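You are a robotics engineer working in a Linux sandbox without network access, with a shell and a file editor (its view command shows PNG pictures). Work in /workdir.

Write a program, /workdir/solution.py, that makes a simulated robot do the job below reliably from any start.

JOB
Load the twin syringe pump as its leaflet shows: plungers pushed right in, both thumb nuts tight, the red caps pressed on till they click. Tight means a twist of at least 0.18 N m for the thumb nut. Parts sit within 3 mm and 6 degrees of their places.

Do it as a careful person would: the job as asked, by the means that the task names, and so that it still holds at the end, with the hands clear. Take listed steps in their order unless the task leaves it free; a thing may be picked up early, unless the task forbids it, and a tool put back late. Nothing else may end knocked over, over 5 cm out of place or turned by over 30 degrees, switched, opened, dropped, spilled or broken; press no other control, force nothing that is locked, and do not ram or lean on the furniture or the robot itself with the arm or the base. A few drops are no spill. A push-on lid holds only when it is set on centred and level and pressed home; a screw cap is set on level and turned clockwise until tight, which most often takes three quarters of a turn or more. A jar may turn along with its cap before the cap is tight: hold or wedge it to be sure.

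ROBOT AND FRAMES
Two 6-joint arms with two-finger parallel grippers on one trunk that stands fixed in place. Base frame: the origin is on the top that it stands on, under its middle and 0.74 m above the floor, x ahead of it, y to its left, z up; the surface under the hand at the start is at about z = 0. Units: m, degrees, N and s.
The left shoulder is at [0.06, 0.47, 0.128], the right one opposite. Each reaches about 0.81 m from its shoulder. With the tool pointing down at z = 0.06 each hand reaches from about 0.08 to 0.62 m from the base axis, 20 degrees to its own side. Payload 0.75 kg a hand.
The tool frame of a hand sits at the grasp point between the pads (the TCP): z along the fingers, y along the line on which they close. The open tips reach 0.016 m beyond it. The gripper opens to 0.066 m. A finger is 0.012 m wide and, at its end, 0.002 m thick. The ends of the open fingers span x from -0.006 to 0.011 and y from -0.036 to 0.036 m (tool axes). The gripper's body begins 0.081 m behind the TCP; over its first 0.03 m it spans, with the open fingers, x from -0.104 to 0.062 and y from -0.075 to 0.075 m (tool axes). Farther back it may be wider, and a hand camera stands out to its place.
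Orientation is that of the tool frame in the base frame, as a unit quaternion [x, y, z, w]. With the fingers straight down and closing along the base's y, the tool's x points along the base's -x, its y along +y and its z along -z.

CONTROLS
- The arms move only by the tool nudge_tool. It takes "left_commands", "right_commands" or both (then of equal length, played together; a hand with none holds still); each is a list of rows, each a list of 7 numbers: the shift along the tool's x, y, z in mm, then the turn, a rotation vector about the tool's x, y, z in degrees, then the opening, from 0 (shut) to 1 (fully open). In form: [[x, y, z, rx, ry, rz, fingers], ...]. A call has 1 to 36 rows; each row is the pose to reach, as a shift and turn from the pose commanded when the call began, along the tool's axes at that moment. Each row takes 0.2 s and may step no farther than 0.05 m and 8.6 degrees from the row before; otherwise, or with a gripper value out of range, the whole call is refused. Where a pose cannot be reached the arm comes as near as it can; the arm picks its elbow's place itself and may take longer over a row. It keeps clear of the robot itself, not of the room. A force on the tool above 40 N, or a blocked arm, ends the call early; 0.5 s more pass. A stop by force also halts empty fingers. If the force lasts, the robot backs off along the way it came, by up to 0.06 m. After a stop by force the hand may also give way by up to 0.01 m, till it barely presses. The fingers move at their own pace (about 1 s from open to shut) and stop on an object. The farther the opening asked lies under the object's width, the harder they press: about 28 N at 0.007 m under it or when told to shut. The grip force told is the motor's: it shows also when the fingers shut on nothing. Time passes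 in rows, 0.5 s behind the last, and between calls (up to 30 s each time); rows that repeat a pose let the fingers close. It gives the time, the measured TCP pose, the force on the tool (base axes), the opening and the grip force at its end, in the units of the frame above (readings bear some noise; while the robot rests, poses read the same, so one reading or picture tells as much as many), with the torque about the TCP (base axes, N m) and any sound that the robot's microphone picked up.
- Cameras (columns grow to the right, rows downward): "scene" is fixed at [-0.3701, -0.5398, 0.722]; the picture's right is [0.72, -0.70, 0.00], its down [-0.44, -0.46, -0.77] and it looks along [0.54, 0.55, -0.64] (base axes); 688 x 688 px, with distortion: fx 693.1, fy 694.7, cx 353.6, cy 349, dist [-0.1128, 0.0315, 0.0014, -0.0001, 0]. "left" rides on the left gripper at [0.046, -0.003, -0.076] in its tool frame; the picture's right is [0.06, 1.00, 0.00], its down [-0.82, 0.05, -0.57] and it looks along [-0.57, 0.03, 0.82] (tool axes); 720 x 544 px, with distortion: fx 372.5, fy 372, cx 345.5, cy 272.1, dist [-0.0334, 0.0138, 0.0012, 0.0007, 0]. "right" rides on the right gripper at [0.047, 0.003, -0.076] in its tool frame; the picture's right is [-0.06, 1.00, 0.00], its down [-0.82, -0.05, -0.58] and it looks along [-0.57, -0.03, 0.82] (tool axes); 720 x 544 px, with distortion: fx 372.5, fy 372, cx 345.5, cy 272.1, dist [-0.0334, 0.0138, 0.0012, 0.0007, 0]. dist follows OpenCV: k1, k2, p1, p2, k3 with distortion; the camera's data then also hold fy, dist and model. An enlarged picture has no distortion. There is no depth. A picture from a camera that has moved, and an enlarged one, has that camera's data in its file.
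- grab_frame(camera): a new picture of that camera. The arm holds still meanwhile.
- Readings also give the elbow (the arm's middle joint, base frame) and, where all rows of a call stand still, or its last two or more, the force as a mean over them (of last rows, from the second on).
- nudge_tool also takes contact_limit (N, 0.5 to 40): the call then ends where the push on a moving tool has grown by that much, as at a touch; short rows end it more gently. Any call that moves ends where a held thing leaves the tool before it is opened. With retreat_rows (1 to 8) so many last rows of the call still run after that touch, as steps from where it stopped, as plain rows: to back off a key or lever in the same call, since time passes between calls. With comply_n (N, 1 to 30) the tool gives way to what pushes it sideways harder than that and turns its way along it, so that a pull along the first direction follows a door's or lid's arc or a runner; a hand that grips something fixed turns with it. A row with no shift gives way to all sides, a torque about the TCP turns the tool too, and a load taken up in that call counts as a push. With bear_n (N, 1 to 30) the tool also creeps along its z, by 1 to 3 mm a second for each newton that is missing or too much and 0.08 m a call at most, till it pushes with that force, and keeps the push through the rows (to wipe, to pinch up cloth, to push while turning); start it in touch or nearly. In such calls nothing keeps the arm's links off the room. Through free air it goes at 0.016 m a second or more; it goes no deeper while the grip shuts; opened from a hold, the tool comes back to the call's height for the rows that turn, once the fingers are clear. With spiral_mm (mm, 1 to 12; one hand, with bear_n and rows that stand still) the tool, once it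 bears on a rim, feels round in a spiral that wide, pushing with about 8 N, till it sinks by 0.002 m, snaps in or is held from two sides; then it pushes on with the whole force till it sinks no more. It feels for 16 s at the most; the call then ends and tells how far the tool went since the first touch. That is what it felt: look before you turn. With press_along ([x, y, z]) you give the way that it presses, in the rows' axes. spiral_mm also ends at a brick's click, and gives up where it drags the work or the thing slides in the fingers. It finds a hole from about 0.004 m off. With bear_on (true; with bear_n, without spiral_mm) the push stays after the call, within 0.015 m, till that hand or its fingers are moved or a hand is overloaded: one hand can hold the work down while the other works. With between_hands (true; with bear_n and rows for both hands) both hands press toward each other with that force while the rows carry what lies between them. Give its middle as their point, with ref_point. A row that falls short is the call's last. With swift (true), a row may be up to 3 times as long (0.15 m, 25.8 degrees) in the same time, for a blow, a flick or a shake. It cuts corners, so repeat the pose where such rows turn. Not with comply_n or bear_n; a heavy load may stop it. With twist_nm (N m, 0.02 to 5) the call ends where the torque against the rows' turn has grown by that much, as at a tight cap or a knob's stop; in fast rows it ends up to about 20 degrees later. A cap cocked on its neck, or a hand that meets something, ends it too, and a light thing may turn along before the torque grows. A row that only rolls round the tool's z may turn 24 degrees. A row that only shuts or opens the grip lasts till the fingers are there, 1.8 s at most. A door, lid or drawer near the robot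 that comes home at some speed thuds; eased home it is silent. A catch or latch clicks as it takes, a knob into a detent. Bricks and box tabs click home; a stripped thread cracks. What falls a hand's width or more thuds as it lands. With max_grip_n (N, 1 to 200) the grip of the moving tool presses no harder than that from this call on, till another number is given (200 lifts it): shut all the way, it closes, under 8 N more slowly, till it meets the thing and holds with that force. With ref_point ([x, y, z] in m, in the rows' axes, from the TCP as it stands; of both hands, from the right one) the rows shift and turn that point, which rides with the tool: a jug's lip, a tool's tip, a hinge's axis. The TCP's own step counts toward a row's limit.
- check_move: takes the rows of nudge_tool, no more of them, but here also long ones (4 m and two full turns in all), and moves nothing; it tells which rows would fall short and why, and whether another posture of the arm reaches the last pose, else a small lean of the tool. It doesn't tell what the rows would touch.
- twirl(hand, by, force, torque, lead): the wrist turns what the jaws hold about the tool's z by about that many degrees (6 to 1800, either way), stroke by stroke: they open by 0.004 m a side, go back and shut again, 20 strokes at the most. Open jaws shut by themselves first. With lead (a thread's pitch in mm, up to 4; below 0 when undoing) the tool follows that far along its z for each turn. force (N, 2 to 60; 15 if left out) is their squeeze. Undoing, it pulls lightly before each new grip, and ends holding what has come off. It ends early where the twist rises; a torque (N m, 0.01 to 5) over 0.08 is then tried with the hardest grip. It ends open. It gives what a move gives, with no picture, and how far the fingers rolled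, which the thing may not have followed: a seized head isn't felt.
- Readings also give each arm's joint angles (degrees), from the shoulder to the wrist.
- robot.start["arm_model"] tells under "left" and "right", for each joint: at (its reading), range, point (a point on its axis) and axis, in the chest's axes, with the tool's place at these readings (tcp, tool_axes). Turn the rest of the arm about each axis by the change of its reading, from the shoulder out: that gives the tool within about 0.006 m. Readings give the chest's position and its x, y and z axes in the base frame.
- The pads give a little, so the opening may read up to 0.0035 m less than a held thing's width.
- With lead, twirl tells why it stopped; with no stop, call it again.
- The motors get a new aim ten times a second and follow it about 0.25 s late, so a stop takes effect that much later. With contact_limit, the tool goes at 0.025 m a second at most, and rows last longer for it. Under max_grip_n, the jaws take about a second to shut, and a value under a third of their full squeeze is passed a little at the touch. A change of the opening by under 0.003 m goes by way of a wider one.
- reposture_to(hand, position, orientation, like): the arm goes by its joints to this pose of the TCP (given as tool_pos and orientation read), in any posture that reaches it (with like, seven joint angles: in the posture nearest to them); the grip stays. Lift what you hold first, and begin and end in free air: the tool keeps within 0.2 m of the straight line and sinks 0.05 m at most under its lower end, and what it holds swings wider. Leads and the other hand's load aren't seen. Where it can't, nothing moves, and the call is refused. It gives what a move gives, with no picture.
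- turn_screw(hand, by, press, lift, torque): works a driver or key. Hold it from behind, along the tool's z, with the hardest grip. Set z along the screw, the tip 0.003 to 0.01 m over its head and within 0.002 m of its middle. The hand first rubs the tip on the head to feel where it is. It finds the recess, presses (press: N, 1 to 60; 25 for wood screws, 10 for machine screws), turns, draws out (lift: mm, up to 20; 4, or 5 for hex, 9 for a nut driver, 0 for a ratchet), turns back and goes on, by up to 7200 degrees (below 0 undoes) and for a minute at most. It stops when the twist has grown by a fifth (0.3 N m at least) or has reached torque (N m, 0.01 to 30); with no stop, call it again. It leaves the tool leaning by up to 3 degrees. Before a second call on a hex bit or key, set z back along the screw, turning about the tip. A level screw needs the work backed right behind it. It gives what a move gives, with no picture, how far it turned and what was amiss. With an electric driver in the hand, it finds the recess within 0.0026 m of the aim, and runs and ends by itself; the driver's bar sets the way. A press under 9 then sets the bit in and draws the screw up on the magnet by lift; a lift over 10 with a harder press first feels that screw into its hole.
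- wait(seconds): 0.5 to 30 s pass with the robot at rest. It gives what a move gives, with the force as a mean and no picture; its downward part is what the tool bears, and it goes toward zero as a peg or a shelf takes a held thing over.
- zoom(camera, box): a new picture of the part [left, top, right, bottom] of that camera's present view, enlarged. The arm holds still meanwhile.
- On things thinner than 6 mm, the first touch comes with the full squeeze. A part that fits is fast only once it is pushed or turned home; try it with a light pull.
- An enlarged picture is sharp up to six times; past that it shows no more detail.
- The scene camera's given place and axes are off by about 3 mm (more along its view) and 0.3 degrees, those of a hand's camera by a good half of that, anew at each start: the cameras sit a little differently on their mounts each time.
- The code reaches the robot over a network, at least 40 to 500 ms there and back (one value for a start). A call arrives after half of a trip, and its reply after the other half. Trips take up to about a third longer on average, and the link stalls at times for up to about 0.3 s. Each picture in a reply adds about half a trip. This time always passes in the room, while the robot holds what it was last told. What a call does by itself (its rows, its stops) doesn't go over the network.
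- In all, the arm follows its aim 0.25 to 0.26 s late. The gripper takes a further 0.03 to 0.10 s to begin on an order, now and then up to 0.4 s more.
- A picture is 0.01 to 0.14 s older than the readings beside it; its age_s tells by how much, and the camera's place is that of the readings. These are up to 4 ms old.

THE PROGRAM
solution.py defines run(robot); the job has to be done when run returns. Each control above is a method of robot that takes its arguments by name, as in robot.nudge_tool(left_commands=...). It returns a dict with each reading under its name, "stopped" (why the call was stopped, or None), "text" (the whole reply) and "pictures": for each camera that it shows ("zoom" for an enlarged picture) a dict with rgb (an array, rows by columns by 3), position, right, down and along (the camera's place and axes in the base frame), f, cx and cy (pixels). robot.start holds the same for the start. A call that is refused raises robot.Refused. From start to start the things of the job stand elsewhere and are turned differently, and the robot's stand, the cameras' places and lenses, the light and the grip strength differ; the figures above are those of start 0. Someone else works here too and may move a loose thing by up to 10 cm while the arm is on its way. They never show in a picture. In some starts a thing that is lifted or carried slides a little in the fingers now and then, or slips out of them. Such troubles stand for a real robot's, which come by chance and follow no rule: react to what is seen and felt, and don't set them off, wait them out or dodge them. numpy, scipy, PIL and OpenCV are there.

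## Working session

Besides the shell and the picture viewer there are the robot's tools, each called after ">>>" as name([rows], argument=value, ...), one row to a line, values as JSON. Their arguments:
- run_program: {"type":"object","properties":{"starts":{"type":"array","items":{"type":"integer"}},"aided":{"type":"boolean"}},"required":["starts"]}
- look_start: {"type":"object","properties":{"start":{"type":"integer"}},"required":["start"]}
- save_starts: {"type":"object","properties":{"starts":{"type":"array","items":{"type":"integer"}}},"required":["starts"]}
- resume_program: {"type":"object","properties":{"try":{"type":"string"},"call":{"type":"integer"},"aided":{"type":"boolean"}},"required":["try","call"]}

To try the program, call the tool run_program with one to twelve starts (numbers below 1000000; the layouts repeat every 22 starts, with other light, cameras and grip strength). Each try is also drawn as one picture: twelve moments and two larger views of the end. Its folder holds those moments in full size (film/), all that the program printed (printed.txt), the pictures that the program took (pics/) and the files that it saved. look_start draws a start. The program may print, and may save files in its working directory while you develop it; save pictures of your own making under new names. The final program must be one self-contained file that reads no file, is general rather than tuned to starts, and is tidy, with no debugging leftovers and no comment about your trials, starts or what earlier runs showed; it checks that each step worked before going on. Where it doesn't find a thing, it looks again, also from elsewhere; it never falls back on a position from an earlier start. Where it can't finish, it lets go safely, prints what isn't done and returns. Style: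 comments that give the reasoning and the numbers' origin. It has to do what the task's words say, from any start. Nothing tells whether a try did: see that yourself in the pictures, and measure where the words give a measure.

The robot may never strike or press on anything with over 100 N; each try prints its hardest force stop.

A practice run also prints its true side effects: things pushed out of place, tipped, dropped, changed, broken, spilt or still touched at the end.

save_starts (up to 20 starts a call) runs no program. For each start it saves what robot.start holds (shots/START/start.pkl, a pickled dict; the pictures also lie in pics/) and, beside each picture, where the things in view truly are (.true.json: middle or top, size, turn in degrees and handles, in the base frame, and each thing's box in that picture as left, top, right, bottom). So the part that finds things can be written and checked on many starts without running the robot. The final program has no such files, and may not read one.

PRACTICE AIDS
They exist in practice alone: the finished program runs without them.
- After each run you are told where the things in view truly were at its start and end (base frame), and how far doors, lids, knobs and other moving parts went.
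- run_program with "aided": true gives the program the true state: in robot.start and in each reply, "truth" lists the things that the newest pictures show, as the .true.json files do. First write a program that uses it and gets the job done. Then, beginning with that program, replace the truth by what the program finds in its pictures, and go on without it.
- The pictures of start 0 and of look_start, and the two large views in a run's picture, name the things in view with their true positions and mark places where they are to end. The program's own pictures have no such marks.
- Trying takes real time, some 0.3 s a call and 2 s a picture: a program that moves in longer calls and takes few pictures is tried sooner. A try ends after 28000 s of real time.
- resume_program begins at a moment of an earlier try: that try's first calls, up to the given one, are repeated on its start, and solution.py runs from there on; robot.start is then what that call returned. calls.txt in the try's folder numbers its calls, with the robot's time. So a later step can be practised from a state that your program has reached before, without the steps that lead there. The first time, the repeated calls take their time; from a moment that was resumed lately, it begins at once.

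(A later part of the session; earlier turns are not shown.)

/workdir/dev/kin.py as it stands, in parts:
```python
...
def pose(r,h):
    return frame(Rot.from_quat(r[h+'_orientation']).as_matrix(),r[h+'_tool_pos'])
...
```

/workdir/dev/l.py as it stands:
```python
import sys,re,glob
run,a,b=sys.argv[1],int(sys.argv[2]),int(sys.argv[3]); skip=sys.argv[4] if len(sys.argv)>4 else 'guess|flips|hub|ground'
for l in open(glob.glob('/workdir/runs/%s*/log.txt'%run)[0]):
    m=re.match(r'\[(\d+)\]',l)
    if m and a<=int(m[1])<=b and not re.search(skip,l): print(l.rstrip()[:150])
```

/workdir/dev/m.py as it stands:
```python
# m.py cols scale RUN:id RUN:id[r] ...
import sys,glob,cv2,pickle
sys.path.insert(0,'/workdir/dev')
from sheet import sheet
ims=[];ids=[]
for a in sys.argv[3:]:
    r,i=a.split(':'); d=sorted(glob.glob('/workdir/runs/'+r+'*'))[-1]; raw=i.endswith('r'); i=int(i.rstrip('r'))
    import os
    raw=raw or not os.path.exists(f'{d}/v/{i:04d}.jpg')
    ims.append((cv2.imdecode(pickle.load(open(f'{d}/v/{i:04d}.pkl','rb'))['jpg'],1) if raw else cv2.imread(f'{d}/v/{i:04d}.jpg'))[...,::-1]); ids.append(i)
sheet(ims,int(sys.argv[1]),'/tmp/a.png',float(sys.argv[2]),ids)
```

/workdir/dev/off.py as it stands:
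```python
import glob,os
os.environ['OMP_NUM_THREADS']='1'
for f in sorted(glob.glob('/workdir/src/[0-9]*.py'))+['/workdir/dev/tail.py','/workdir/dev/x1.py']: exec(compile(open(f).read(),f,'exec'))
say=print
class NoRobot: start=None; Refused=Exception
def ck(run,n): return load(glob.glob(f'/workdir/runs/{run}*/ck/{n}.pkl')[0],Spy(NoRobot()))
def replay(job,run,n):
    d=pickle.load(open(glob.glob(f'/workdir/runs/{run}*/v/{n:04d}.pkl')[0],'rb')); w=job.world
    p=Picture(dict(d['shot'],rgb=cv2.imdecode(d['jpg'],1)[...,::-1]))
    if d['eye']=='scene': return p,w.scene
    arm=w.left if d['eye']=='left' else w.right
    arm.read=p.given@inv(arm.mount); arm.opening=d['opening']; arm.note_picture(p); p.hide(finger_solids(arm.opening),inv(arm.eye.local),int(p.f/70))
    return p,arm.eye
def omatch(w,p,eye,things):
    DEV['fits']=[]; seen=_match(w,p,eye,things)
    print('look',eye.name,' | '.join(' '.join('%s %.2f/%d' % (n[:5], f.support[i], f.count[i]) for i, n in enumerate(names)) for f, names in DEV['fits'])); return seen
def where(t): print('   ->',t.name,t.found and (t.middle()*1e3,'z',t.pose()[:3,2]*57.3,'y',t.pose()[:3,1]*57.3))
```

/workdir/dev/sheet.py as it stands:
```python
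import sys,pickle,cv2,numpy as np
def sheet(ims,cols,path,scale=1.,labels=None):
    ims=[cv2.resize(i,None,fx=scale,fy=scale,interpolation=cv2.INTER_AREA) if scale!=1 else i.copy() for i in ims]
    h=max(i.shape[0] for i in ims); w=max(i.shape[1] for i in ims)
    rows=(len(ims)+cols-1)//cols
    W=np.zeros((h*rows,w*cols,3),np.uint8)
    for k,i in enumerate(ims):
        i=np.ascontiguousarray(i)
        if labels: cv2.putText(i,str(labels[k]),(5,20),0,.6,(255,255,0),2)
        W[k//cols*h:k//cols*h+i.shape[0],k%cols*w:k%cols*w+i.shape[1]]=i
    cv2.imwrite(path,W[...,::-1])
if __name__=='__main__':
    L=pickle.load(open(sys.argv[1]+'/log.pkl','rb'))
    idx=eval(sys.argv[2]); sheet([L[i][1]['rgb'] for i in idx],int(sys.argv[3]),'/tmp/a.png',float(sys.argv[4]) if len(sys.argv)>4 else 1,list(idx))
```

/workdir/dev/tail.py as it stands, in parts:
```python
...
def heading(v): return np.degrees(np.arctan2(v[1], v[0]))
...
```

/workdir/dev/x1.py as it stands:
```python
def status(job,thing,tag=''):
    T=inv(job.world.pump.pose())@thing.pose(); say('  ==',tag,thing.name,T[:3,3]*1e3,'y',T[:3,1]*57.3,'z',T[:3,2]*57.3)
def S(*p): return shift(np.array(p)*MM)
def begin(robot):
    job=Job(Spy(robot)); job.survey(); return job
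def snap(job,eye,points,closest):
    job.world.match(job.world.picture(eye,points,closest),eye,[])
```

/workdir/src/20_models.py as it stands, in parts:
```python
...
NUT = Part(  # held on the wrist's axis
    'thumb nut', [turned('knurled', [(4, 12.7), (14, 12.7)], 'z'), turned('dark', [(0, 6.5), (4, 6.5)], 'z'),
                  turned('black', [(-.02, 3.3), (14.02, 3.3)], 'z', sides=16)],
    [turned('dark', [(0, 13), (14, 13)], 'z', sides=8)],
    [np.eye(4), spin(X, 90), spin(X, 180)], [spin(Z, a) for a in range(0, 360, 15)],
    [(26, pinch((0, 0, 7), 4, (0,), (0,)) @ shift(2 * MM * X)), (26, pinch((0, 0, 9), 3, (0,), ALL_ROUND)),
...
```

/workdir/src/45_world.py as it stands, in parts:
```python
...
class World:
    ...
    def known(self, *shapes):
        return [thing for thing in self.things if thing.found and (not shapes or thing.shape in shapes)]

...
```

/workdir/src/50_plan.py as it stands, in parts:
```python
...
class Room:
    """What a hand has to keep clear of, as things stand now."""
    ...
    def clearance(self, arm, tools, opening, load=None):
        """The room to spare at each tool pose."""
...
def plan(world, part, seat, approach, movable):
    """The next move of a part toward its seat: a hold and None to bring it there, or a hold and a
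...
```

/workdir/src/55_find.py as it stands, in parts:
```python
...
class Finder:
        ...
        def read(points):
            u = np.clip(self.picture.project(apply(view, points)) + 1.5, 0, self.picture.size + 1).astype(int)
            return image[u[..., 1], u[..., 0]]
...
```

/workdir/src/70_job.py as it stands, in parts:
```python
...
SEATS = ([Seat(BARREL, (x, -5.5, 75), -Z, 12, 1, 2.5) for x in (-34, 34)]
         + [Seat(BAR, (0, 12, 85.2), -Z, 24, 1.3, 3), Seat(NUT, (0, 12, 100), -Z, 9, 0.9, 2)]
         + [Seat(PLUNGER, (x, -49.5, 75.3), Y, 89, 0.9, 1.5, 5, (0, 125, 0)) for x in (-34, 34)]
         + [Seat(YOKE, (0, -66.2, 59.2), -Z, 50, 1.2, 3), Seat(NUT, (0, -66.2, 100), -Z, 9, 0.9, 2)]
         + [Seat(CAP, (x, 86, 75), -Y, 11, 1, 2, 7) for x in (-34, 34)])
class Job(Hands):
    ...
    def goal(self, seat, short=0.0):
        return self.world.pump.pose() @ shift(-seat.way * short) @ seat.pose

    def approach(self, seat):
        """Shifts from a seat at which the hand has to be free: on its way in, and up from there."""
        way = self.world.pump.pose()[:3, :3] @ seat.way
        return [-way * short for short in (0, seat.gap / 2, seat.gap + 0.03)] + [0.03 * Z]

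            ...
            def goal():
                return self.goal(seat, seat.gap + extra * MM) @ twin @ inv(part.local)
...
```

```bash
cd /workdir; python dev/l.py 042_start53 172 226 'guess|push left|align|hub|ground' | cut -c1-220 | head -50; grep -n -A14 -- '--- 199 ' runs/042_start53/replies.txt | cut -c1-400;  grep -n -A12 -- '--- 592 ' runs/042_start53/replies.txt | cut -c1-400; python dev/m.py 2 0.8 042_start53:588 042_start53:594 042_start53:629 042_start53:756
```

```text
[172] look left pump 0.88/375 board 0.49/80 clamp 0.98/91 | pump 0.88/375 clamp 0.98/92 cam [ 0.4  0.2  0.1 -0.  -0.1 -0.1] 0.7s
[172]   == released clamp bar 1.3280356321027156 0.31874947991805913 []
[172] CHECKPOINT seat 3 thumb nut
[172] plan thumb nut cost 3.3 right grip 0 gape 17 [100. -20.   0.   0.   0.   1.]
[176] look right pump 0.00/0 board 0.83/240 thumb 0.82/61 | board 0.82/239 thumb 0.81/61 cam [ 0.4  0.1 -0.2  0.2 -0.1 -0.4] 0.2s
[178] look right pump 0.00/0 board 0.78/146 thumb 0.83/73 | board 0.78/151 thumb 0.83/73 cam [ 0.1  0.3 -0.3  0.2  0.2 -0. ] 0.1s
[180] look right board 0.82/123 thumb 0.79/86 cam [ 0.3  0.1 -0.1  0.2  0.1  0.1] 0.1s
[183] look right pump 0.00/0 board 0.82/227 thumb 0.84/56 | board 0.83/223 thumb 0.84/55 cam [-0.4 -0.4  0.1 -0.2 -0.2 -0.1] 0.1s
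[183] held [-1.3 -0.1 19.7] 0.0246 24.1
[185] look right pump 0.92/54 board 0.85/145 thumb 0.78/57 cam [ 1.4  0.8 -1.2 -0.2 -0.5  0.1] 0.0s
[191] look right pump 0.90/71 board 0.79/275 thumb 0.61/62 cam [-1.   1.1 -0.1  0.   0.3  0.2] 0.1s
[191] plan thumb nut cost 0.0 left grip 0 gape 17 False
[196] look left pump 0.95/84 board 0.73/249 thumb 0.71/60 cam [ 0.1  0.2 -0.4  0.4 -0.2 -0.3] 0.1s
[198] look left pump 0.89/77 board 0.68/178 thumb 0.71/72 cam [ 0.1 -0.2  0.1 -0.1 -0.1 -0. ] 0.3s
[199] TROUBLE the left arm was stopped on its way: out of reach, approached as far as the arm can: row 3 (row 3: the arm would meet the robot's body; 
[199] CHECKPOINT seat 3 thumb nut
[202] look scene pump 0.80/179 board 0.85/264 cam [ 0.2 -0.5 -0.4 -0.  -0.  -0. ] 0.1s
[205] look right pump 0.77/214 board 0.84/308 cam [-0.7 -0.5 -0.5 -0.1 -0.3  0.2] 0.1s
[208] look right pump 0.76/236 board 0.89/81 cam [-0.3 -0.2 -0.5 -0.1  0.3  0. ] 0.1s
[208] look right thumb 0.68/36 cam [ 0.  -0.1  0.  -0.  -0.  -0. ] 0.1s
[208] plan thumb nut cost 0.3 left grip 0 gape 17 False
[213] look left pump 0.94/84 board 0.75/255 thumb 0.71/61 cam [-0.1  0.3 -0.2  0.   0.1  0. ] 0.1s
[215] look left pump 0.96/70 board 0.68/169 thumb 0.70/72 cam [ 0.2 -0.5  0.2 -0.  -0.1  0. ] 0.2s
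[216] TROUBLE the left arm was stopped on its way: out of reach, approached as far as the arm can: row 3 (row 3: the arm would meet the robot's body; 
[216] CHECKPOINT seat 3 thumb nut
[219] look scene pump 0.79/178 board 0.85/267 cam [ 0.1 -0.5 -0.4 -0.  -0.  -0. ] 0.1s
[222] look right pump 0.78/211 board 0.85/310 cam [-0.5 -0.  -0.5 -0.  -0.3  0.2] 0.1s
[225] look right pump 0.76/236 board 0.89/85 cam [ 0.2 -0.2 -0.4 -0.1  0.2 -0. ] 0.1s
[225] look right thumb 0.71/37 cam [ 0.1 -0.1  0.  -0.  -0.  -0. ] 0.1s
[225] plan thumb nut cost 3.3 right grip 0 gape 17 [310.   0.   0.   0.   0.   1.]
3199:--- 199 nudge_tool {}
3200-time_s: 303.3
3201-left_tool_pos: [0.0961, -0.0227, 0.0241]
3202-left_orientation: [0.808, 0.589, -0.012, -0.003]
3203-left_force: [0.5, -2.9, 3.3]
3204-left_ft_torque: [0.11, 0.11, -0.02]
3205-left_opening: 0.0428
3206-left_finger_force: 0.0
3207-left_joint angles: [85.2, 34.1, 0.0, 79.3, 1.5, 66.3, -23.2]
3208-left_elbow: [0.0769, 0.2535, 0.3422]
3209-left hand out of reach, approached as far as the arm can: row 3 (row 3: the arm would meet the robot's body; short by 0.004 m and 0.0 degrees)
3210-right_tool_pos: [0.3223, -0.4847, 0.3264]
3211-right_orientation: [0.011, 0.999, -0.046, -0.021]
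3212-right_force: [1.3, 0.4, -0.6]
3213-right_ft_torque: [0.05, -0.07, 0.01]
10331:--- 592 nudge_tool {}
10332-time_s: 839.1
10333-left_tool_pos: [0.0957, -0.0266, 0.0269]
10334-left_orientation: [0.976, 0.217, -0.016, 0.015]
10335-left_force: [0.3, 3.7, 15.7]
10336-left_ft_torque: [-0.3, -0.33, 0.14]
10337-left_opening: 0.0423
10338-left_finger_force: 0.1
10339-left_joint angles: [85.3, 33.6, 0.0, 79.7, 1.6, 64.8, -70.3]
10340-left_elbow: [0.0794, 0.2577, 0.3474]
10341-right_tool_pos: [0.322, -0.4852, 0.3286]
10342-right_orientation: [0.01, 0.999, -0.047, -0.014]
10343-right_force: [3.1, 1.0, 1.3]Traceback (most recent call last):
  File "/workdir/dev/m.py", line 10, in <module>
    ims.append((cv2.imdecode(pickle.load(open(f'{d}/v/{i:04d}.pkl','rb'))['jpg'],1) if raw else cv2.imread(f'{d}/v/{i:04d}.jpg'))[...,::-1]); ids.append(i)
                                         ~~~~^^^^^^^^^^^^^^^^^^^^^^^^^^^
FileNotFoundError: [Errno 2] No such file or directory: '/workdir/runs/042_start53/v/0588.pkl'
```

View /workdir/runs/042_start53/film.png

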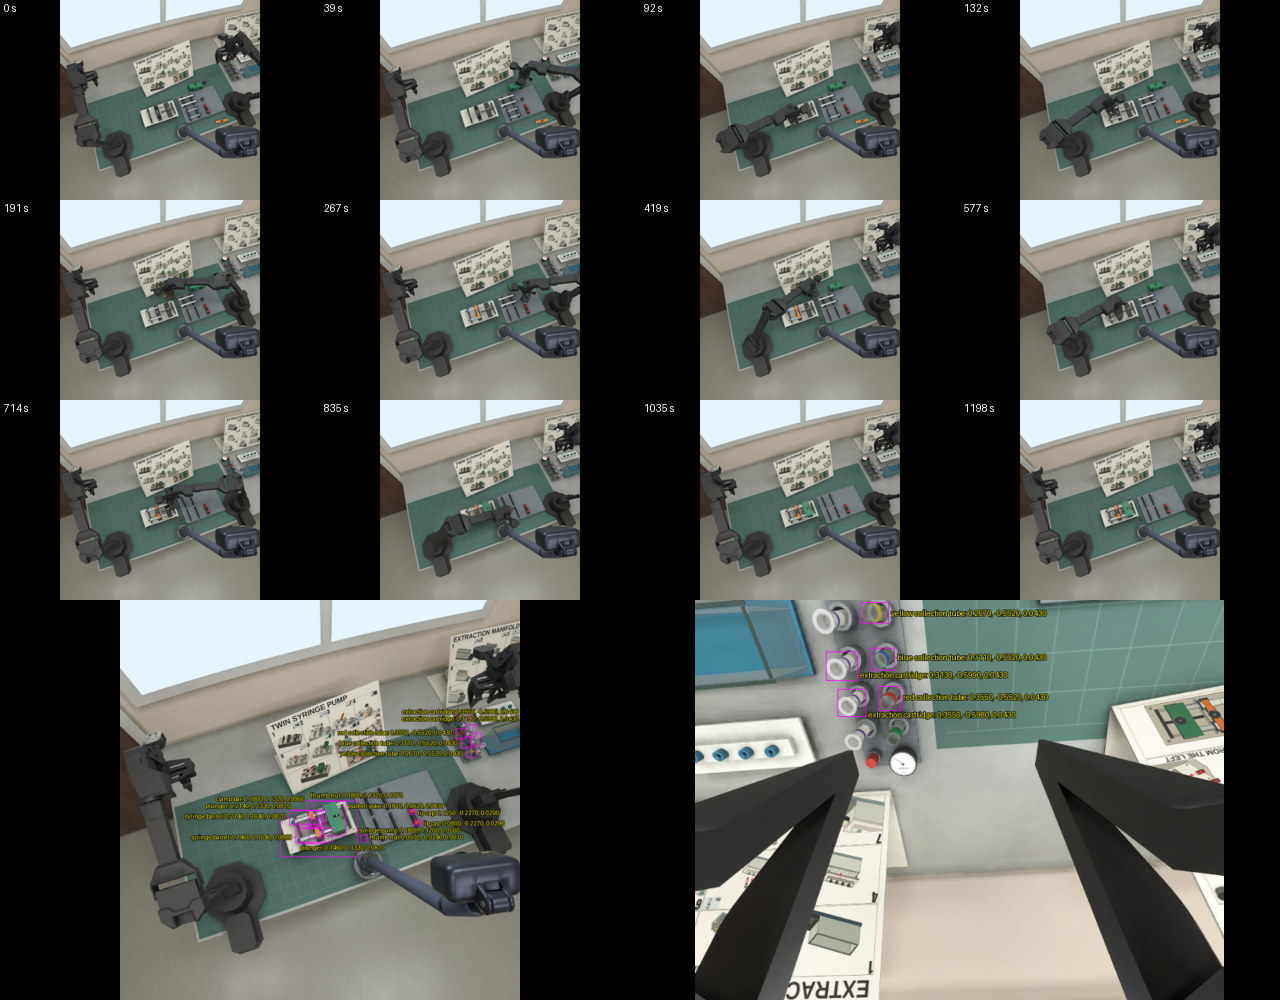

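```bash
cd /workdir; ls runs/042_start53/v | grep jpg | awk -F. '$1>570 && $1<640' | tr '\n' ' '; python dev/m.py 2 0.9 042_start53:590r 042_start53:594r 042_start53:629r 042_start53:756r; ls runs/042_start53/film
```

```text
0578.jpg 0581.jpg 0587.jpg 0590.jpg 0594.jpg 0603.jpg 0611.jpg 0622.jpg 0626.jpg 0629.jpg 0632.jpg 0637.jpg 00_0s.png
01_39s.png
02_92s.png
03_132s.png
04_191s.png
05_267s.png
06_419s.png
07_577s.png
08_714s.png
09_835s.png
10_1035s.png
11_1198s.png
```

View /tmp/a.png

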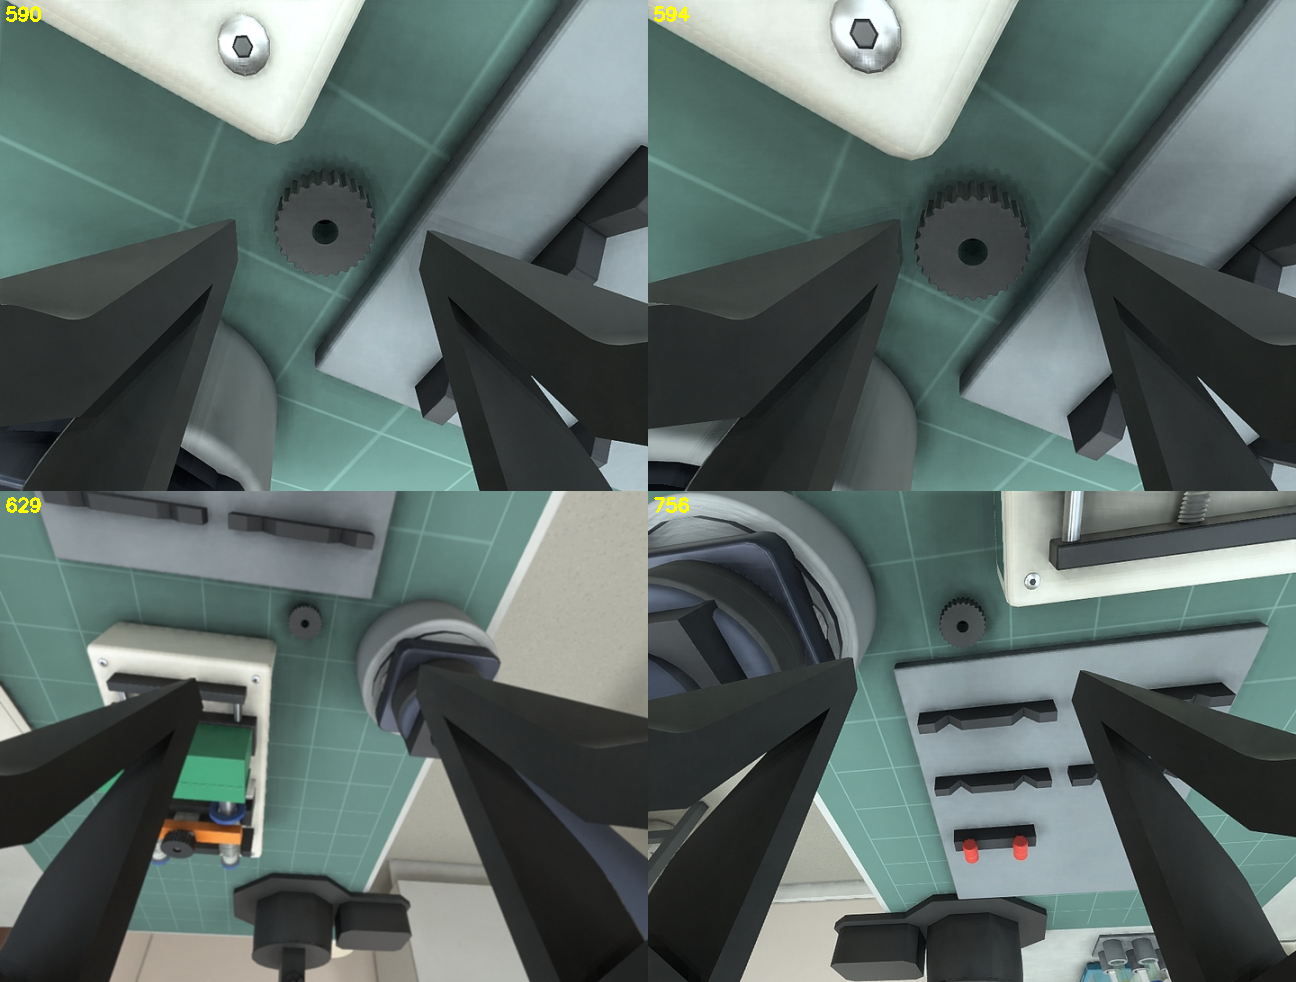

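```bash
cd /workdir; python dev/m.py 2 0.9 042_start53:587 042_start53:594 042_start53:737 042_start53:766 2>&1 || python dev/m.py 2 0.9 042_start53:587 042_start53:594 042_start53:735 042_start53:766; cd dev; cat > /tmp/t13.py <<'EOF'
exec(open('/workdir/dev/off.py').read())
np.set_printoptions(precision=1, suppress=True, linewidth=200)
for n in (581,622,674,718,798):
    job=ck('042_start53',n); w=job.world
    part=[t for t in w.known(NUT) if t not in job.done][0]; room=Room(w,part); where(part)
    print('board',w.board.pose()[:3,3]*1e3,heading(w.board.pose()[:3,0]))
    h,s=plan(w,part,job.goal(SEATS[7]),job.approach(SEATS[7]),True)
    T=part.pose()@h.twin@NUT.grips[h.grip]
    print(' plan x',heading(T[:3,0]),room.clearance(h.arm,T[None],h.opening)*1e3, 'was at',heading(w.left.pose()[:3,0]))
EOF
python /tmp/t13.py
```

```text
Traceback (most recent call last):
  File "/workdir/dev/m.py", line 10, in <module>
    ims.append((cv2.imdecode(pickle.load(open(f'{d}/v/{i:04d}.pkl','rb'))['jpg'],1) if raw else cv2.imread(f'{d}/v/{i:04d}.jpg'))[...,::-1]); ids.append(i)
                                         ~~~~^^^^^^^^^^^^^^^^^^^^^^^^^^^
FileNotFoundError: [Errno 2] No such file or directory: '/workdir/runs/042_start53/v/0737.pkl'
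   -> thumb nut (array([101.5, -19.8,   7.5]), 'z', array([ 0. , -0. , 57.3]), 'y', array([-57.2,   3.8,   0. ]))
board [ 164.9 -200.8    0.2] 0.05935885743814993
plan thumb nut cost 1.4 left grip 0 gape 17 False
 plan x 26.15277262285649 [-0.1] was at -179.67890939264797
   -> thumb nut (array([101.9, -18.9,   8.1]), 'z', array([-0. , -0.4, 57.3]), 'y', array([-57.2,   2.4,   0. ]))
board [ 165.2 -201.7    0.1] 0.1340484365210559
plan thumb nut cost 0.6 left grip 0 gape 17 False
 plan x 27.574667644092564 [1.8] was at 28.424617388849246
   -> thumb nut (array([101.4, -18.6,   7.5]), 'z', array([-0. , -0.2, 57.3]), 'y', array([-31. ,  48.2,   0.2]))
board [ 165.2 -201.5    0. ] 0.3442954876465477
plan thumb nut cost 0.6 left grip 0 gape 17 False
 plan x 32.78657524746051 [1.8] was at 18.551922185550712
   -> thumb nut (array([101.6, -18.1,   7.5]), 'z', array([ 0. , -0.3, 57.3]), 'y', array([ 14.6, -55.4,  -0.3]))
board [ 165.6 -201.8    0. ] 0.3766208277637919
plan thumb nut cost 0.5 left grip 0 gape 17 False
 plan x 29.743050365663233 [2.2] was at 29.432581688718376
   -> thumb nut (array([102.6, -17.9,   7.9]), 'z', array([-0.1, -0.2, 57.3]), 'y', array([ 38.6, -42.3,  -0.1]))
board [ 166.  -202.6   -0.1] 0.21033589015186616
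plan thumb nut cost 0.5 left grip 0 gape 17 False
 plan x 27.37517527247866 [2.4] was at 27.266952724179912
```

View /tmp/a.png

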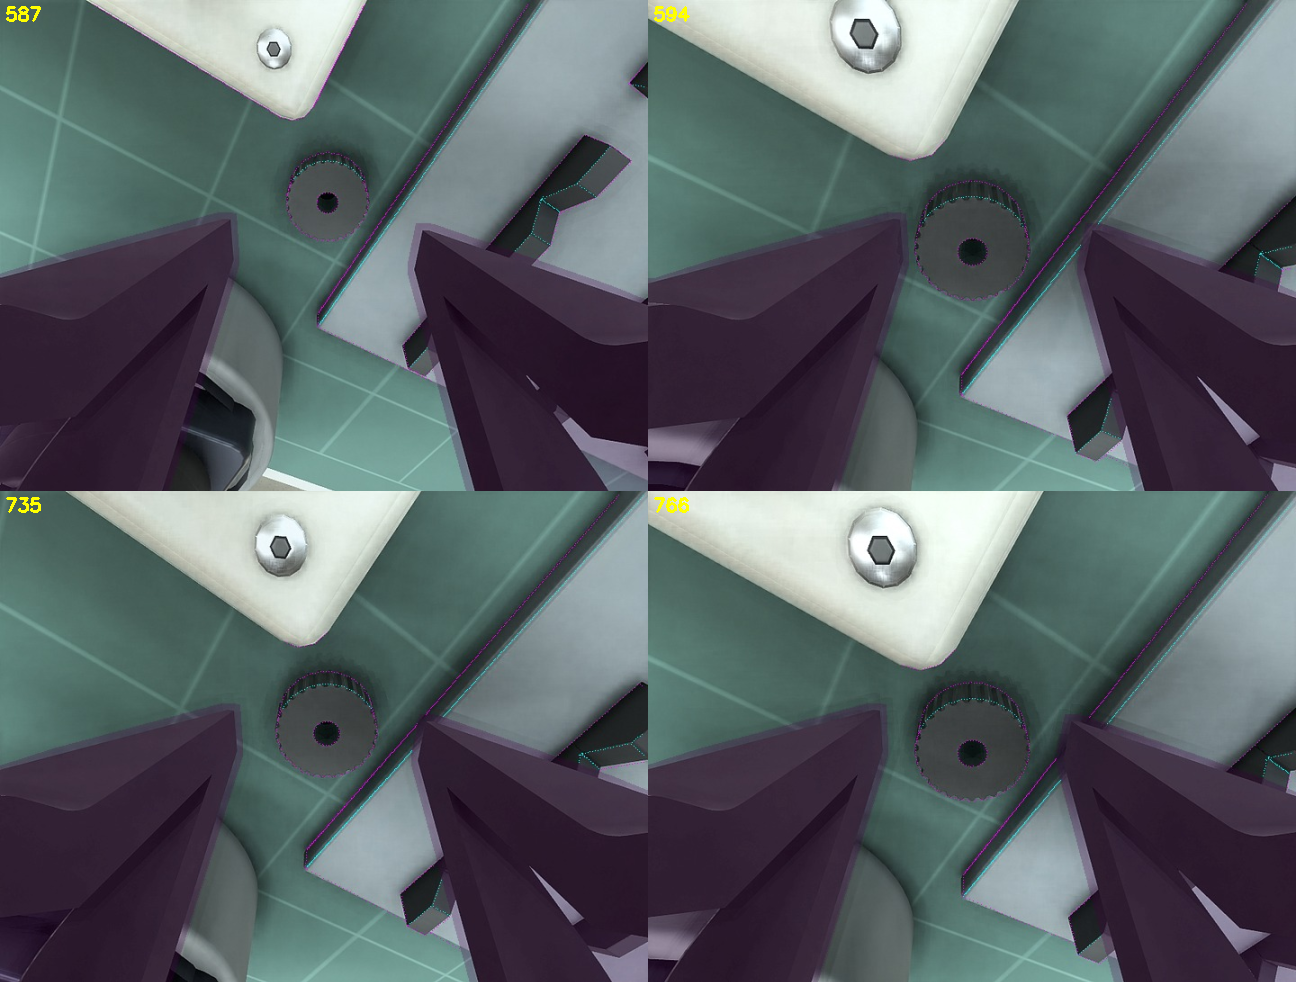

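```bash
cd /workdir; grep -l check_move dev/*.py /tmp/*.py; cat dev/x6.py | head -50; grep -l check_move runs/*/calls.txt | head
```

```text
dev/x6.py
def run(robot):
    w=World(robot); rng=np.random.default_rng(1); out=[]
    for n in range(700):
        arm=w.right if n%5 else w.left; sg=1 if arm is w.right else -1
        phi=sg*rng.uniform(-20,135); z=rng.choice([rng.uniform(.01,.08),rng.uniform(.01,.35)]); lr=rng.uniform(-60,40); lt=rng.choice([0,rng.uniform(-45,45)]); roll=rng.uniform(-150,150)
        poses=np.array([shift(arm.shoulder*[1,1,0])@spin(Z,phi)@shift([r,0,z])@spin(X,lt)@spin(Y,180-lr)@spin(Z,roll) for r in np.linspace(.36,.04,34)])
        q=arm.inverse(poses)
        if not np.all((q[0]>LOWEST)&(q[0]<HIGHEST)): continue
        mid=arm.forward((q[0]+arm.angles)/2)
        steps=[step_between(arm.read,p) for p in [mid,*poses]]
        rows=[[*map(float,np.r_[s[:3]/MM,np.degrees(s[3:]),1])] for s in steps]
        try: t=robot.check_move(**{arm.name+'_commands':rows})['text']
        except robot.Refused as e: t='REFUSED '+str(e)
        out.append(dict(arm=arm.name,par=(phi,z,lr,lt,roll),poses=poses,q=q,text=t))
        if n<12: print(out[-1]['par'],t)
    pickle.dump(out,open('probe.pkl','wb'))
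runs/003_start0/calls.txt
runs/038_start8/calls.txt
```

```bash
cd /workdir; python dev/l.py 042_start47 510 620 'guess|push left|align' | cut -c1-220 | head -130
```

```text
[510] look right pump 0.83/207 plung 0.91/37 cam [ 0.1 -0.  -0.2 -0.1  0.1  0.1] 0.1s
[510]   == released plunger 0.5702363974780383 1.4554485061510207 []
[510] CHECKPOINT seat 6 yoke
[510] plan yoke cost 1.3 right grip 6 gape 17 False
[513] look right board 0.92/95 yoke 0.03/150 | board 0.92/95 cam [ 1.8  0.1 -0.6 -0.1  0.5  0. ] 0.2s
[513] TROUBLE the picture does not show the yoke as expected
[513] CHECKPOINT seat 6 yoke
[516] look scene pump 0.78/181 board 0.91/315 cam [ 0.3 -0.1 -0.2  0.  -0.   0. ] 0.0s
[519] look right board 0.86/140 cam [ 1.3  1.  -0.   0.  -0.5 -0.1] 0.0s
[519]    ground yoke [ 2.6 -0.1] -2.0 doubt 0 up [ 1.2 -1.5 57.3]
[522] look right board 0.72/43 cam [-1.7 -0.5  0.   0.2 -0.4 -0.3] 0.1s
[522]    flips [-15.4 -46.2  22. ]
[522]    ground yoke [ 1.9 -1.5] -0.5 doubt 0 up [-0.1  0.5 57.3]
[522] look right yoke 0.93/146 cam [ 0.1  0.4  1.1 -0.4 -0.1  0. ] 0.1s
[522] plan yoke cost 8.2 right grip 433 gape 6 [ 230.7 -108.2   25.    -0.    -0.     1. ]
[525]    flips [ -3.2 -41.5  48.8]
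[525]    ground yoke [1.  0.4] -0.5 doubt 0 up [ 0.2 -0.1 57.3]
[525] look right board 0.73/66 yoke 0.71/196 cam [-1.7 -1.  -1.   0.1 -0.5 -0.1] 0.3s
[525] TROUBLE the yoke is the other way round than it seemed
[525] CHECKPOINT seat 6 yoke
[528] look scene pump 0.77/187 board 0.91/314 cam [ 0.3  0.  -0.1  0.  -0.   0. ] 0.1s
[531] look right board 0.79/64 cam [ 0.6  0.3  0.  -0.1  0.2  0. ] 0.1s
[531]    ground yoke [ 0.9 -2.1] -0.4 doubt 0 up [ -0.5   1.7 -57.3]
[534] look right board 0.78/70 cam [-0.4  0.3  0.2 -0.1 -0.1 -0. ] 0.1s
[534]    flips [-16.8 -40.9 -64.8]
[534]    ground yoke [ 1.9 -2.6] -0.6 doubt 0 up [ -0.4   2.4 -57.2]
[534] look right yoke 0.60/141 cam [-0.5 -0.6 -0.3 -0.2  0.1  0. ] 0.1s
[534] TROUBLE no hand can take the yoke as it lies
[534] CHECKPOINT seat 6 yoke
[537] look scene pump 0.78/186 board 0.91/314 cam [ 0.2  0.  -0.1  0.  -0.   0. ] 0.1s
[540] look right board 0.81/65 cam [ 0.1  0.3  0.1 -0.1  0.   0. ] 0.1s
[540]    ground yoke [ 0.8 -2. ] -0.0 doubt 0 up [ -0.5   1.6 -57.3]
[543] look right board 0.78/70 cam [-0.4  0.2  0.2 -0.  -0.1 -0. ] 0.1s
[543]    flips [-15.6 -39.9 -62.9]
[543]    ground yoke [ 1.9 -2.6] -0.5 doubt 0 up [ -0.4   2.5 -57.2]
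[543] look right yoke 0.58/141 cam [-0.5 -0.6 -0.3 -0.2  0.1  0. ] 0.1s
[543] TROUBLE no hand can take the yoke as it lies
[543] CHECKPOINT seat 6 yoke
[546] look scene pump 0.77/186 board 0.91/314 cam [ 0.2  0.  -0.1  0.  -0.   0. ] 0.0s
[549] look right board 0.81/64 cam [ 0.2  0.2  0.1 -0.   0.   0. ] 0.1s
[549]    ground yoke [ 0.6 -1.7] 0.4 doubt 0 up [ -0.4   1.3 -57.3]
[552] look right board 0.78/71 cam [-0.3  0.4  0.2 -0.1 -0.1 -0. ] 0.1s
[552]    flips [-12.9 -36.1 -53.9]
[552]    ground yoke [ 2.3 -2.7] -0.5 doubt 0 up [ -0.3   2.7 -57.2]
[552] look right yoke 0.58/140 cam [-0.6 -0.6 -0.3 -0.2  0.1  0. ] 0.1s
[552] TROUBLE no hand can take the yoke as it lies
[552] CHECKPOINT seat 6 yoke
[555] look scene pump 0.78/186 board 0.91/315 cam [ 0.1  0.1 -0.1  0.  -0.   0. ] 0.1s
[558] look right board 0.81/63 cam [ 0.   0.2  0.1 -0.  -0.  -0. ] 0.1s
[558]    ground yoke [ 0.9 -1.9] -0.1 doubt 0 up [ -0.5   1.7 -57.3]
[561] look right board 0.78/70 cam [-0.2  0.4  0.2 -0.1 -0.1 -0. ] 0.1s
[561]    flips [-13.2 -35.6 -54.3]
[561]    ground yoke [ 2.  -2.5] -0.5 doubt 0 up [ -0.3   2.5 -57.2]
[561] look right yoke 0.58/140 cam [-0.5 -0.6 -0.2 -0.2  0.1  0. ] 0.1s
[561] TROUBLE no hand can take the yoke as it lies
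[561] CHECKPOINT seat 6 yoke
[564] look scene pump 0.78/187 board 0.91/316 cam [ 0.1  0.  -0.1  0.  -0.   0. ] 0.1s
[567] look right board 0.78/63 cam [ 0.1  0.1  0.  -0.  -0.   0. ] 0.1s
[567]    ground yoke [ 0.7 -2.1] 0.1 doubt 0 up [ -0.5   1.6 -57.3]
[570] look right board 0.78/70 cam [-0.2  0.5  0.2 -0.1 -0.1  0. ] 0.1s
[570]    flips [56.7 31.6 13.2]
[570]    ground yoke [ 2.  -2.7] 1.0 doubt 0 up [-0.1 -0.7 57.3]
[570] look right yoke 0.57/141 cam [-0.1 -0.1 -0.1 -0.   0.  -0. ] 0.2s
[570] plan yoke cost 3.2 right grip 16 gape 17 False
[573]    flips [-104.8  -68.6  -39.9]
[573]    ground yoke [0.6 0.3] -0.2 doubt 0 up [ 0.6 -0.2 57.3]
[573] look right board 0.70/60 yoke 0.94/168 cam [-0.2 -2.1 -2.1  0.6  0.5 -0. ] 0.1s
[575]    flips [-133.2  -80.5  -46.8]
[575]    ground yoke [0.7 0.3] -0.7 doubt 0 up [ 0.6 -0.2 57.3]
[575] look right board 0.73/38 yoke 0.92/191 cam [ 0.5 -0.5 -0.2  0.3  0.2  0. ] 0.1s
[578]    flips [-151.   -83.1  -54.3]
[578]    ground yoke [0.7 0.3] -1.2 doubt 0 up [ 0.7 -0.2 57.3]
[578] look right board 0.74/35 yoke 0.91/198 cam [ 0.2 -0.4 -0.2  0.3  0.2  0. ] 0.1s
[581]    flips [-142.9  -87.6  -46.8]
[581] look right board 0.67/30 yoke 0.92/164 cam [-0.5  0.4 -0.2 -0.  -0.1 -0.2] 0.1s
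[581] held [ 1.3  7.7 31.3] 0.0434 33.6
[581] TROUBLE the yoke sits in the hand so that it cannot go to its place
[581] CHECKPOINT seat 6 yoke
[583]    flips [-145.5  -74.7  -47.9]
[583] look right board 0.67/32 yoke 0.92/166 cam [ 0.1 -0.3 -0.1  0.1  0.2 -0.1] 0.2s
[595] look scene pump 0.77/187 board 0.91/320 cam [ 0.   0.  -0.1  0.  -0.   0. ] 0.0s
[598] look right board 0.80/68 cam [ 0.3  0.8  0.3 -0.3  0.1  0. ] 0.1s
[598]    ground yoke [-7.4  6.2] -0.2 doubt 0 up [ -1.4   8.1 -56.7]
[601] look right board 0.79/77 cam [-0.4  0.2  0.2 -0.1 -0.1 -0. ] 0.1s
[601]    flips [-15.8   8.9 -60.7]
[601]    ground yoke [-5.6  5.8] 1.8 doubt 0 up [ 0.1  1.6 57.3]
[601] look right yoke 0.77/140 cam [ 0.2  0.1 -0.4 -0.1 -0.1 -0. ] 0.1s
[601] plan yoke cost 1.3 right grip 6 gape 17 False
[604]    flips [-112.3  -60.9  -45.2]
[604]    ground yoke [-1.  1.] 1.3 doubt 0 up [ 0.   1.  57.3]
[604] look right yoke 0.96/153 cam [ 2.9  0.   0.7 -0.1  0.5  0.4] 0.1s
[607]    flips [-138.3  -77.6  -48.6]
[607]    ground yoke [-0.6  0.7] 0.9 doubt 0 up [ 0.1  0.8 57.3]
[607] look right yoke 0.95/183 cam [ 0.3  0.6  0.  -0.  -0.  -0. ] 0.1s
[611]    flips [-150.3  -74.7  -49.7]
[611]    ground yoke [-0.4  0.6] 0.7 doubt 0 up [ 0.1  0.6 57.3]
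[611] look right yoke 0.93/193 cam [ 0.7  0.2 -0.   0.   0.   0. ] 0.1s
[615] STOPPED nudge_tool stopped in row 8 (right hand): the held thing left the tool; the commanded pose is now the measured one
[615] TROUBLE the right arm was stopped on its way: stopped in row 8 (right hand): the held thing left the tool; the commanded pose is now the measure
[618] END
```

```bash
cd /workdir; python dev/l.py 042_start47 519 534 'push left|align' | grep guess | cut -c1-160 | head -50; python dev/m.py 3 0.7 042_start47:519 042_start47:522 042_start47:525 042_start47:531 042_start47:534 042_start47:534r 042_start47:573 042_start47:581 042_start47:601
```

```text
[519]    guess yoke colour 0.99 support 0.93/159 [ 246.3 -453.2   17.3] -43 up [ 0.   0.  57.3]
[519]    guess yoke colour 0.99 support 0.82/126 [ 245.2 -450.7   17.3] 138 up [ 0.   0.  57.3]
[519]    guess yoke colour 0.89 support 0.64/104 [ 247.2 -452.5   22. ] -44 up [ 0.  57.3  0. ]
[519]    guess yoke colour 0.89 support 0.80/150 [ 247.9 -452.4   22. ] -43 up [  0.  -57.3   0. ]
[519]    guess yoke colour 0.89 support 0.78/135 [ 244. -448.   22.] 136 up [  0.  -57.3   0. ]
[519]    guess yoke colour 0.88 support 0.83/174 [ 246.3 -451.9   17.3] 138 up [  0.    0.  -57.3]
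[519]    guess yoke colour 0.63 support 0.63/136 [ 246.8 -454.    26.9] 137 up [  0.   52.9 -21.9]
[519]    guess yoke colour 0.59 support 0.66/96 [ 243.9 -455.1   26.9] -43 up [  0.  -52.9 -21.9]
[519]    guess yoke colour 0.58 support 0.75/117 [ 247.4 -454.6   26.9] 137 up [  0.  -52.9  21.9]
[519]    guess yoke colour 0.56 support 0.83/165 [ 246.9 -452.3   24.4] 137 up [ 0.  21.9 52.9]
[519]    guess yoke colour 0.56 support 0.47/149 [ 243.3 -460.    24.4] -45 up [  0.  -21.9 -52.9]
[519]    guess yoke colour 0.56 support 0.70/145 [ 246.8 -450.6   24.4] 134 up [  0.  -21.9 -52.9]
[519]    guess yoke colour 0.56 support 0.61/125 [ 245.4 -453.6   26.9] -43 up [ 0.  52.9 21.9]
[519]    guess yoke colour 0.55 support 0.89/127 [ 246.5 -454.5   24.4] -40 up [  0.  -21.9  52.9]
[519]    guess yoke colour 0.55 support 0.44/116 [ 243.7 -454.1   27.8] -50 up [  0.  -40.5 -40.5]
[519]    guess yoke colour 0.55 support 0.48/146 [ 244.6 -454.    24.4] 147 up [  0.   21.9 -52.9]
[519]    guess yoke colour 0.99 support 0.03/84 [ 246.8 -379.9   24.3] -36 up [-5.   3.8 57. ]
[519]    guess yoke colour 0.99 support 0.00/0 [188.5  61.2  83.7] 0 up [ 0.1 -0.  57.3]
[531]    guess yoke colour 0.98 support 0.95/82 [ 244.4 -454.5   17.3] -43 up [ 0.   0.  57.3]
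[531]    guess yoke colour 0.98 support 0.82/81 [ 247.8 -454.8   17.3] 137 up [ 0.   0.  57.3]
[531]    guess yoke colour 0.89 support 0.78/106 [ 247.7 -454.    17.3] 136 up [  0.    0.  -57.3]
[531]    guess yoke colour 0.87 support 0.73/158 [ 248.6 -458.1   17.3] -44 up [  0.    0.  -57.3]
[531]    guess yoke colour 0.85 support 0.61/65 [ 243.6 -452.6   22. ] 136 up [  0.  -57.3   0. ]
[531]    guess yoke colour 0.85 support 0.57/73 [ 242.9 -452.1   22. ] 137 up [ 0.  57.3  0. ]
[531]    guess yoke colour 0.60 support 0.53/102 [ 242.8 -451.9   26.9] -43 up [  0.   52.9 -21.9]
[531]    guess yoke colour 0.59 support 0.10/105 [ 249.2 -453.    26.9] 137 up [  0.  -52.9 -21.9]
[531]    guess yoke colour 0.57 support 0.62/127 [ 246.2 -459.8   24.4] -43 up [  0.  -21.9 -52.9]
[531]    guess yoke colour 0.56 support 0.54/101 [ 250.3 -455.9   26.9] 138 up [  0.   52.9 -21.9]
[531]    guess yoke colour 0.56 support 0.49/112 [ 248.2 -448.8   24.4] 135 up [  0.  -21.9 -52.9]
[531]    guess yoke colour 0.55 support 0.65/88 [ 241.  -450.6   26.9] -43 up [  0.  -52.9  21.9]
[531]    guess yoke colour 0.54 support 0.59/97 [ 242.3 -455.5   26.9] -44 up [  0.  -52.9 -21.9]
[531]    guess yoke colour 0.54 support 0.82/93 [ 243.9 -453.4   24.4] 143 up [  0.  -21.9  52.9]
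[531]    guess yoke colour 0.54 support 0.83/160 [ 246.4 -454.3   24.4] 146 up [  0.   21.9 -52.9]
[531]    guess yoke colour 0.53 support 0.94/107 [ 247.4 -457.5   24.4] -38 up [  0.  -21.9  52.9]
[531]    guess yoke colour 0.98 support 0.95/82 [ 247.1 -456.6   17.3] -44 up [ 0.2 -0.1 57.3]
[531]    guess yoke colour 0.98 support 0.00/0 [188.3  61.4  83.7] 0 up [ 0.1 -0.  57.3]
```

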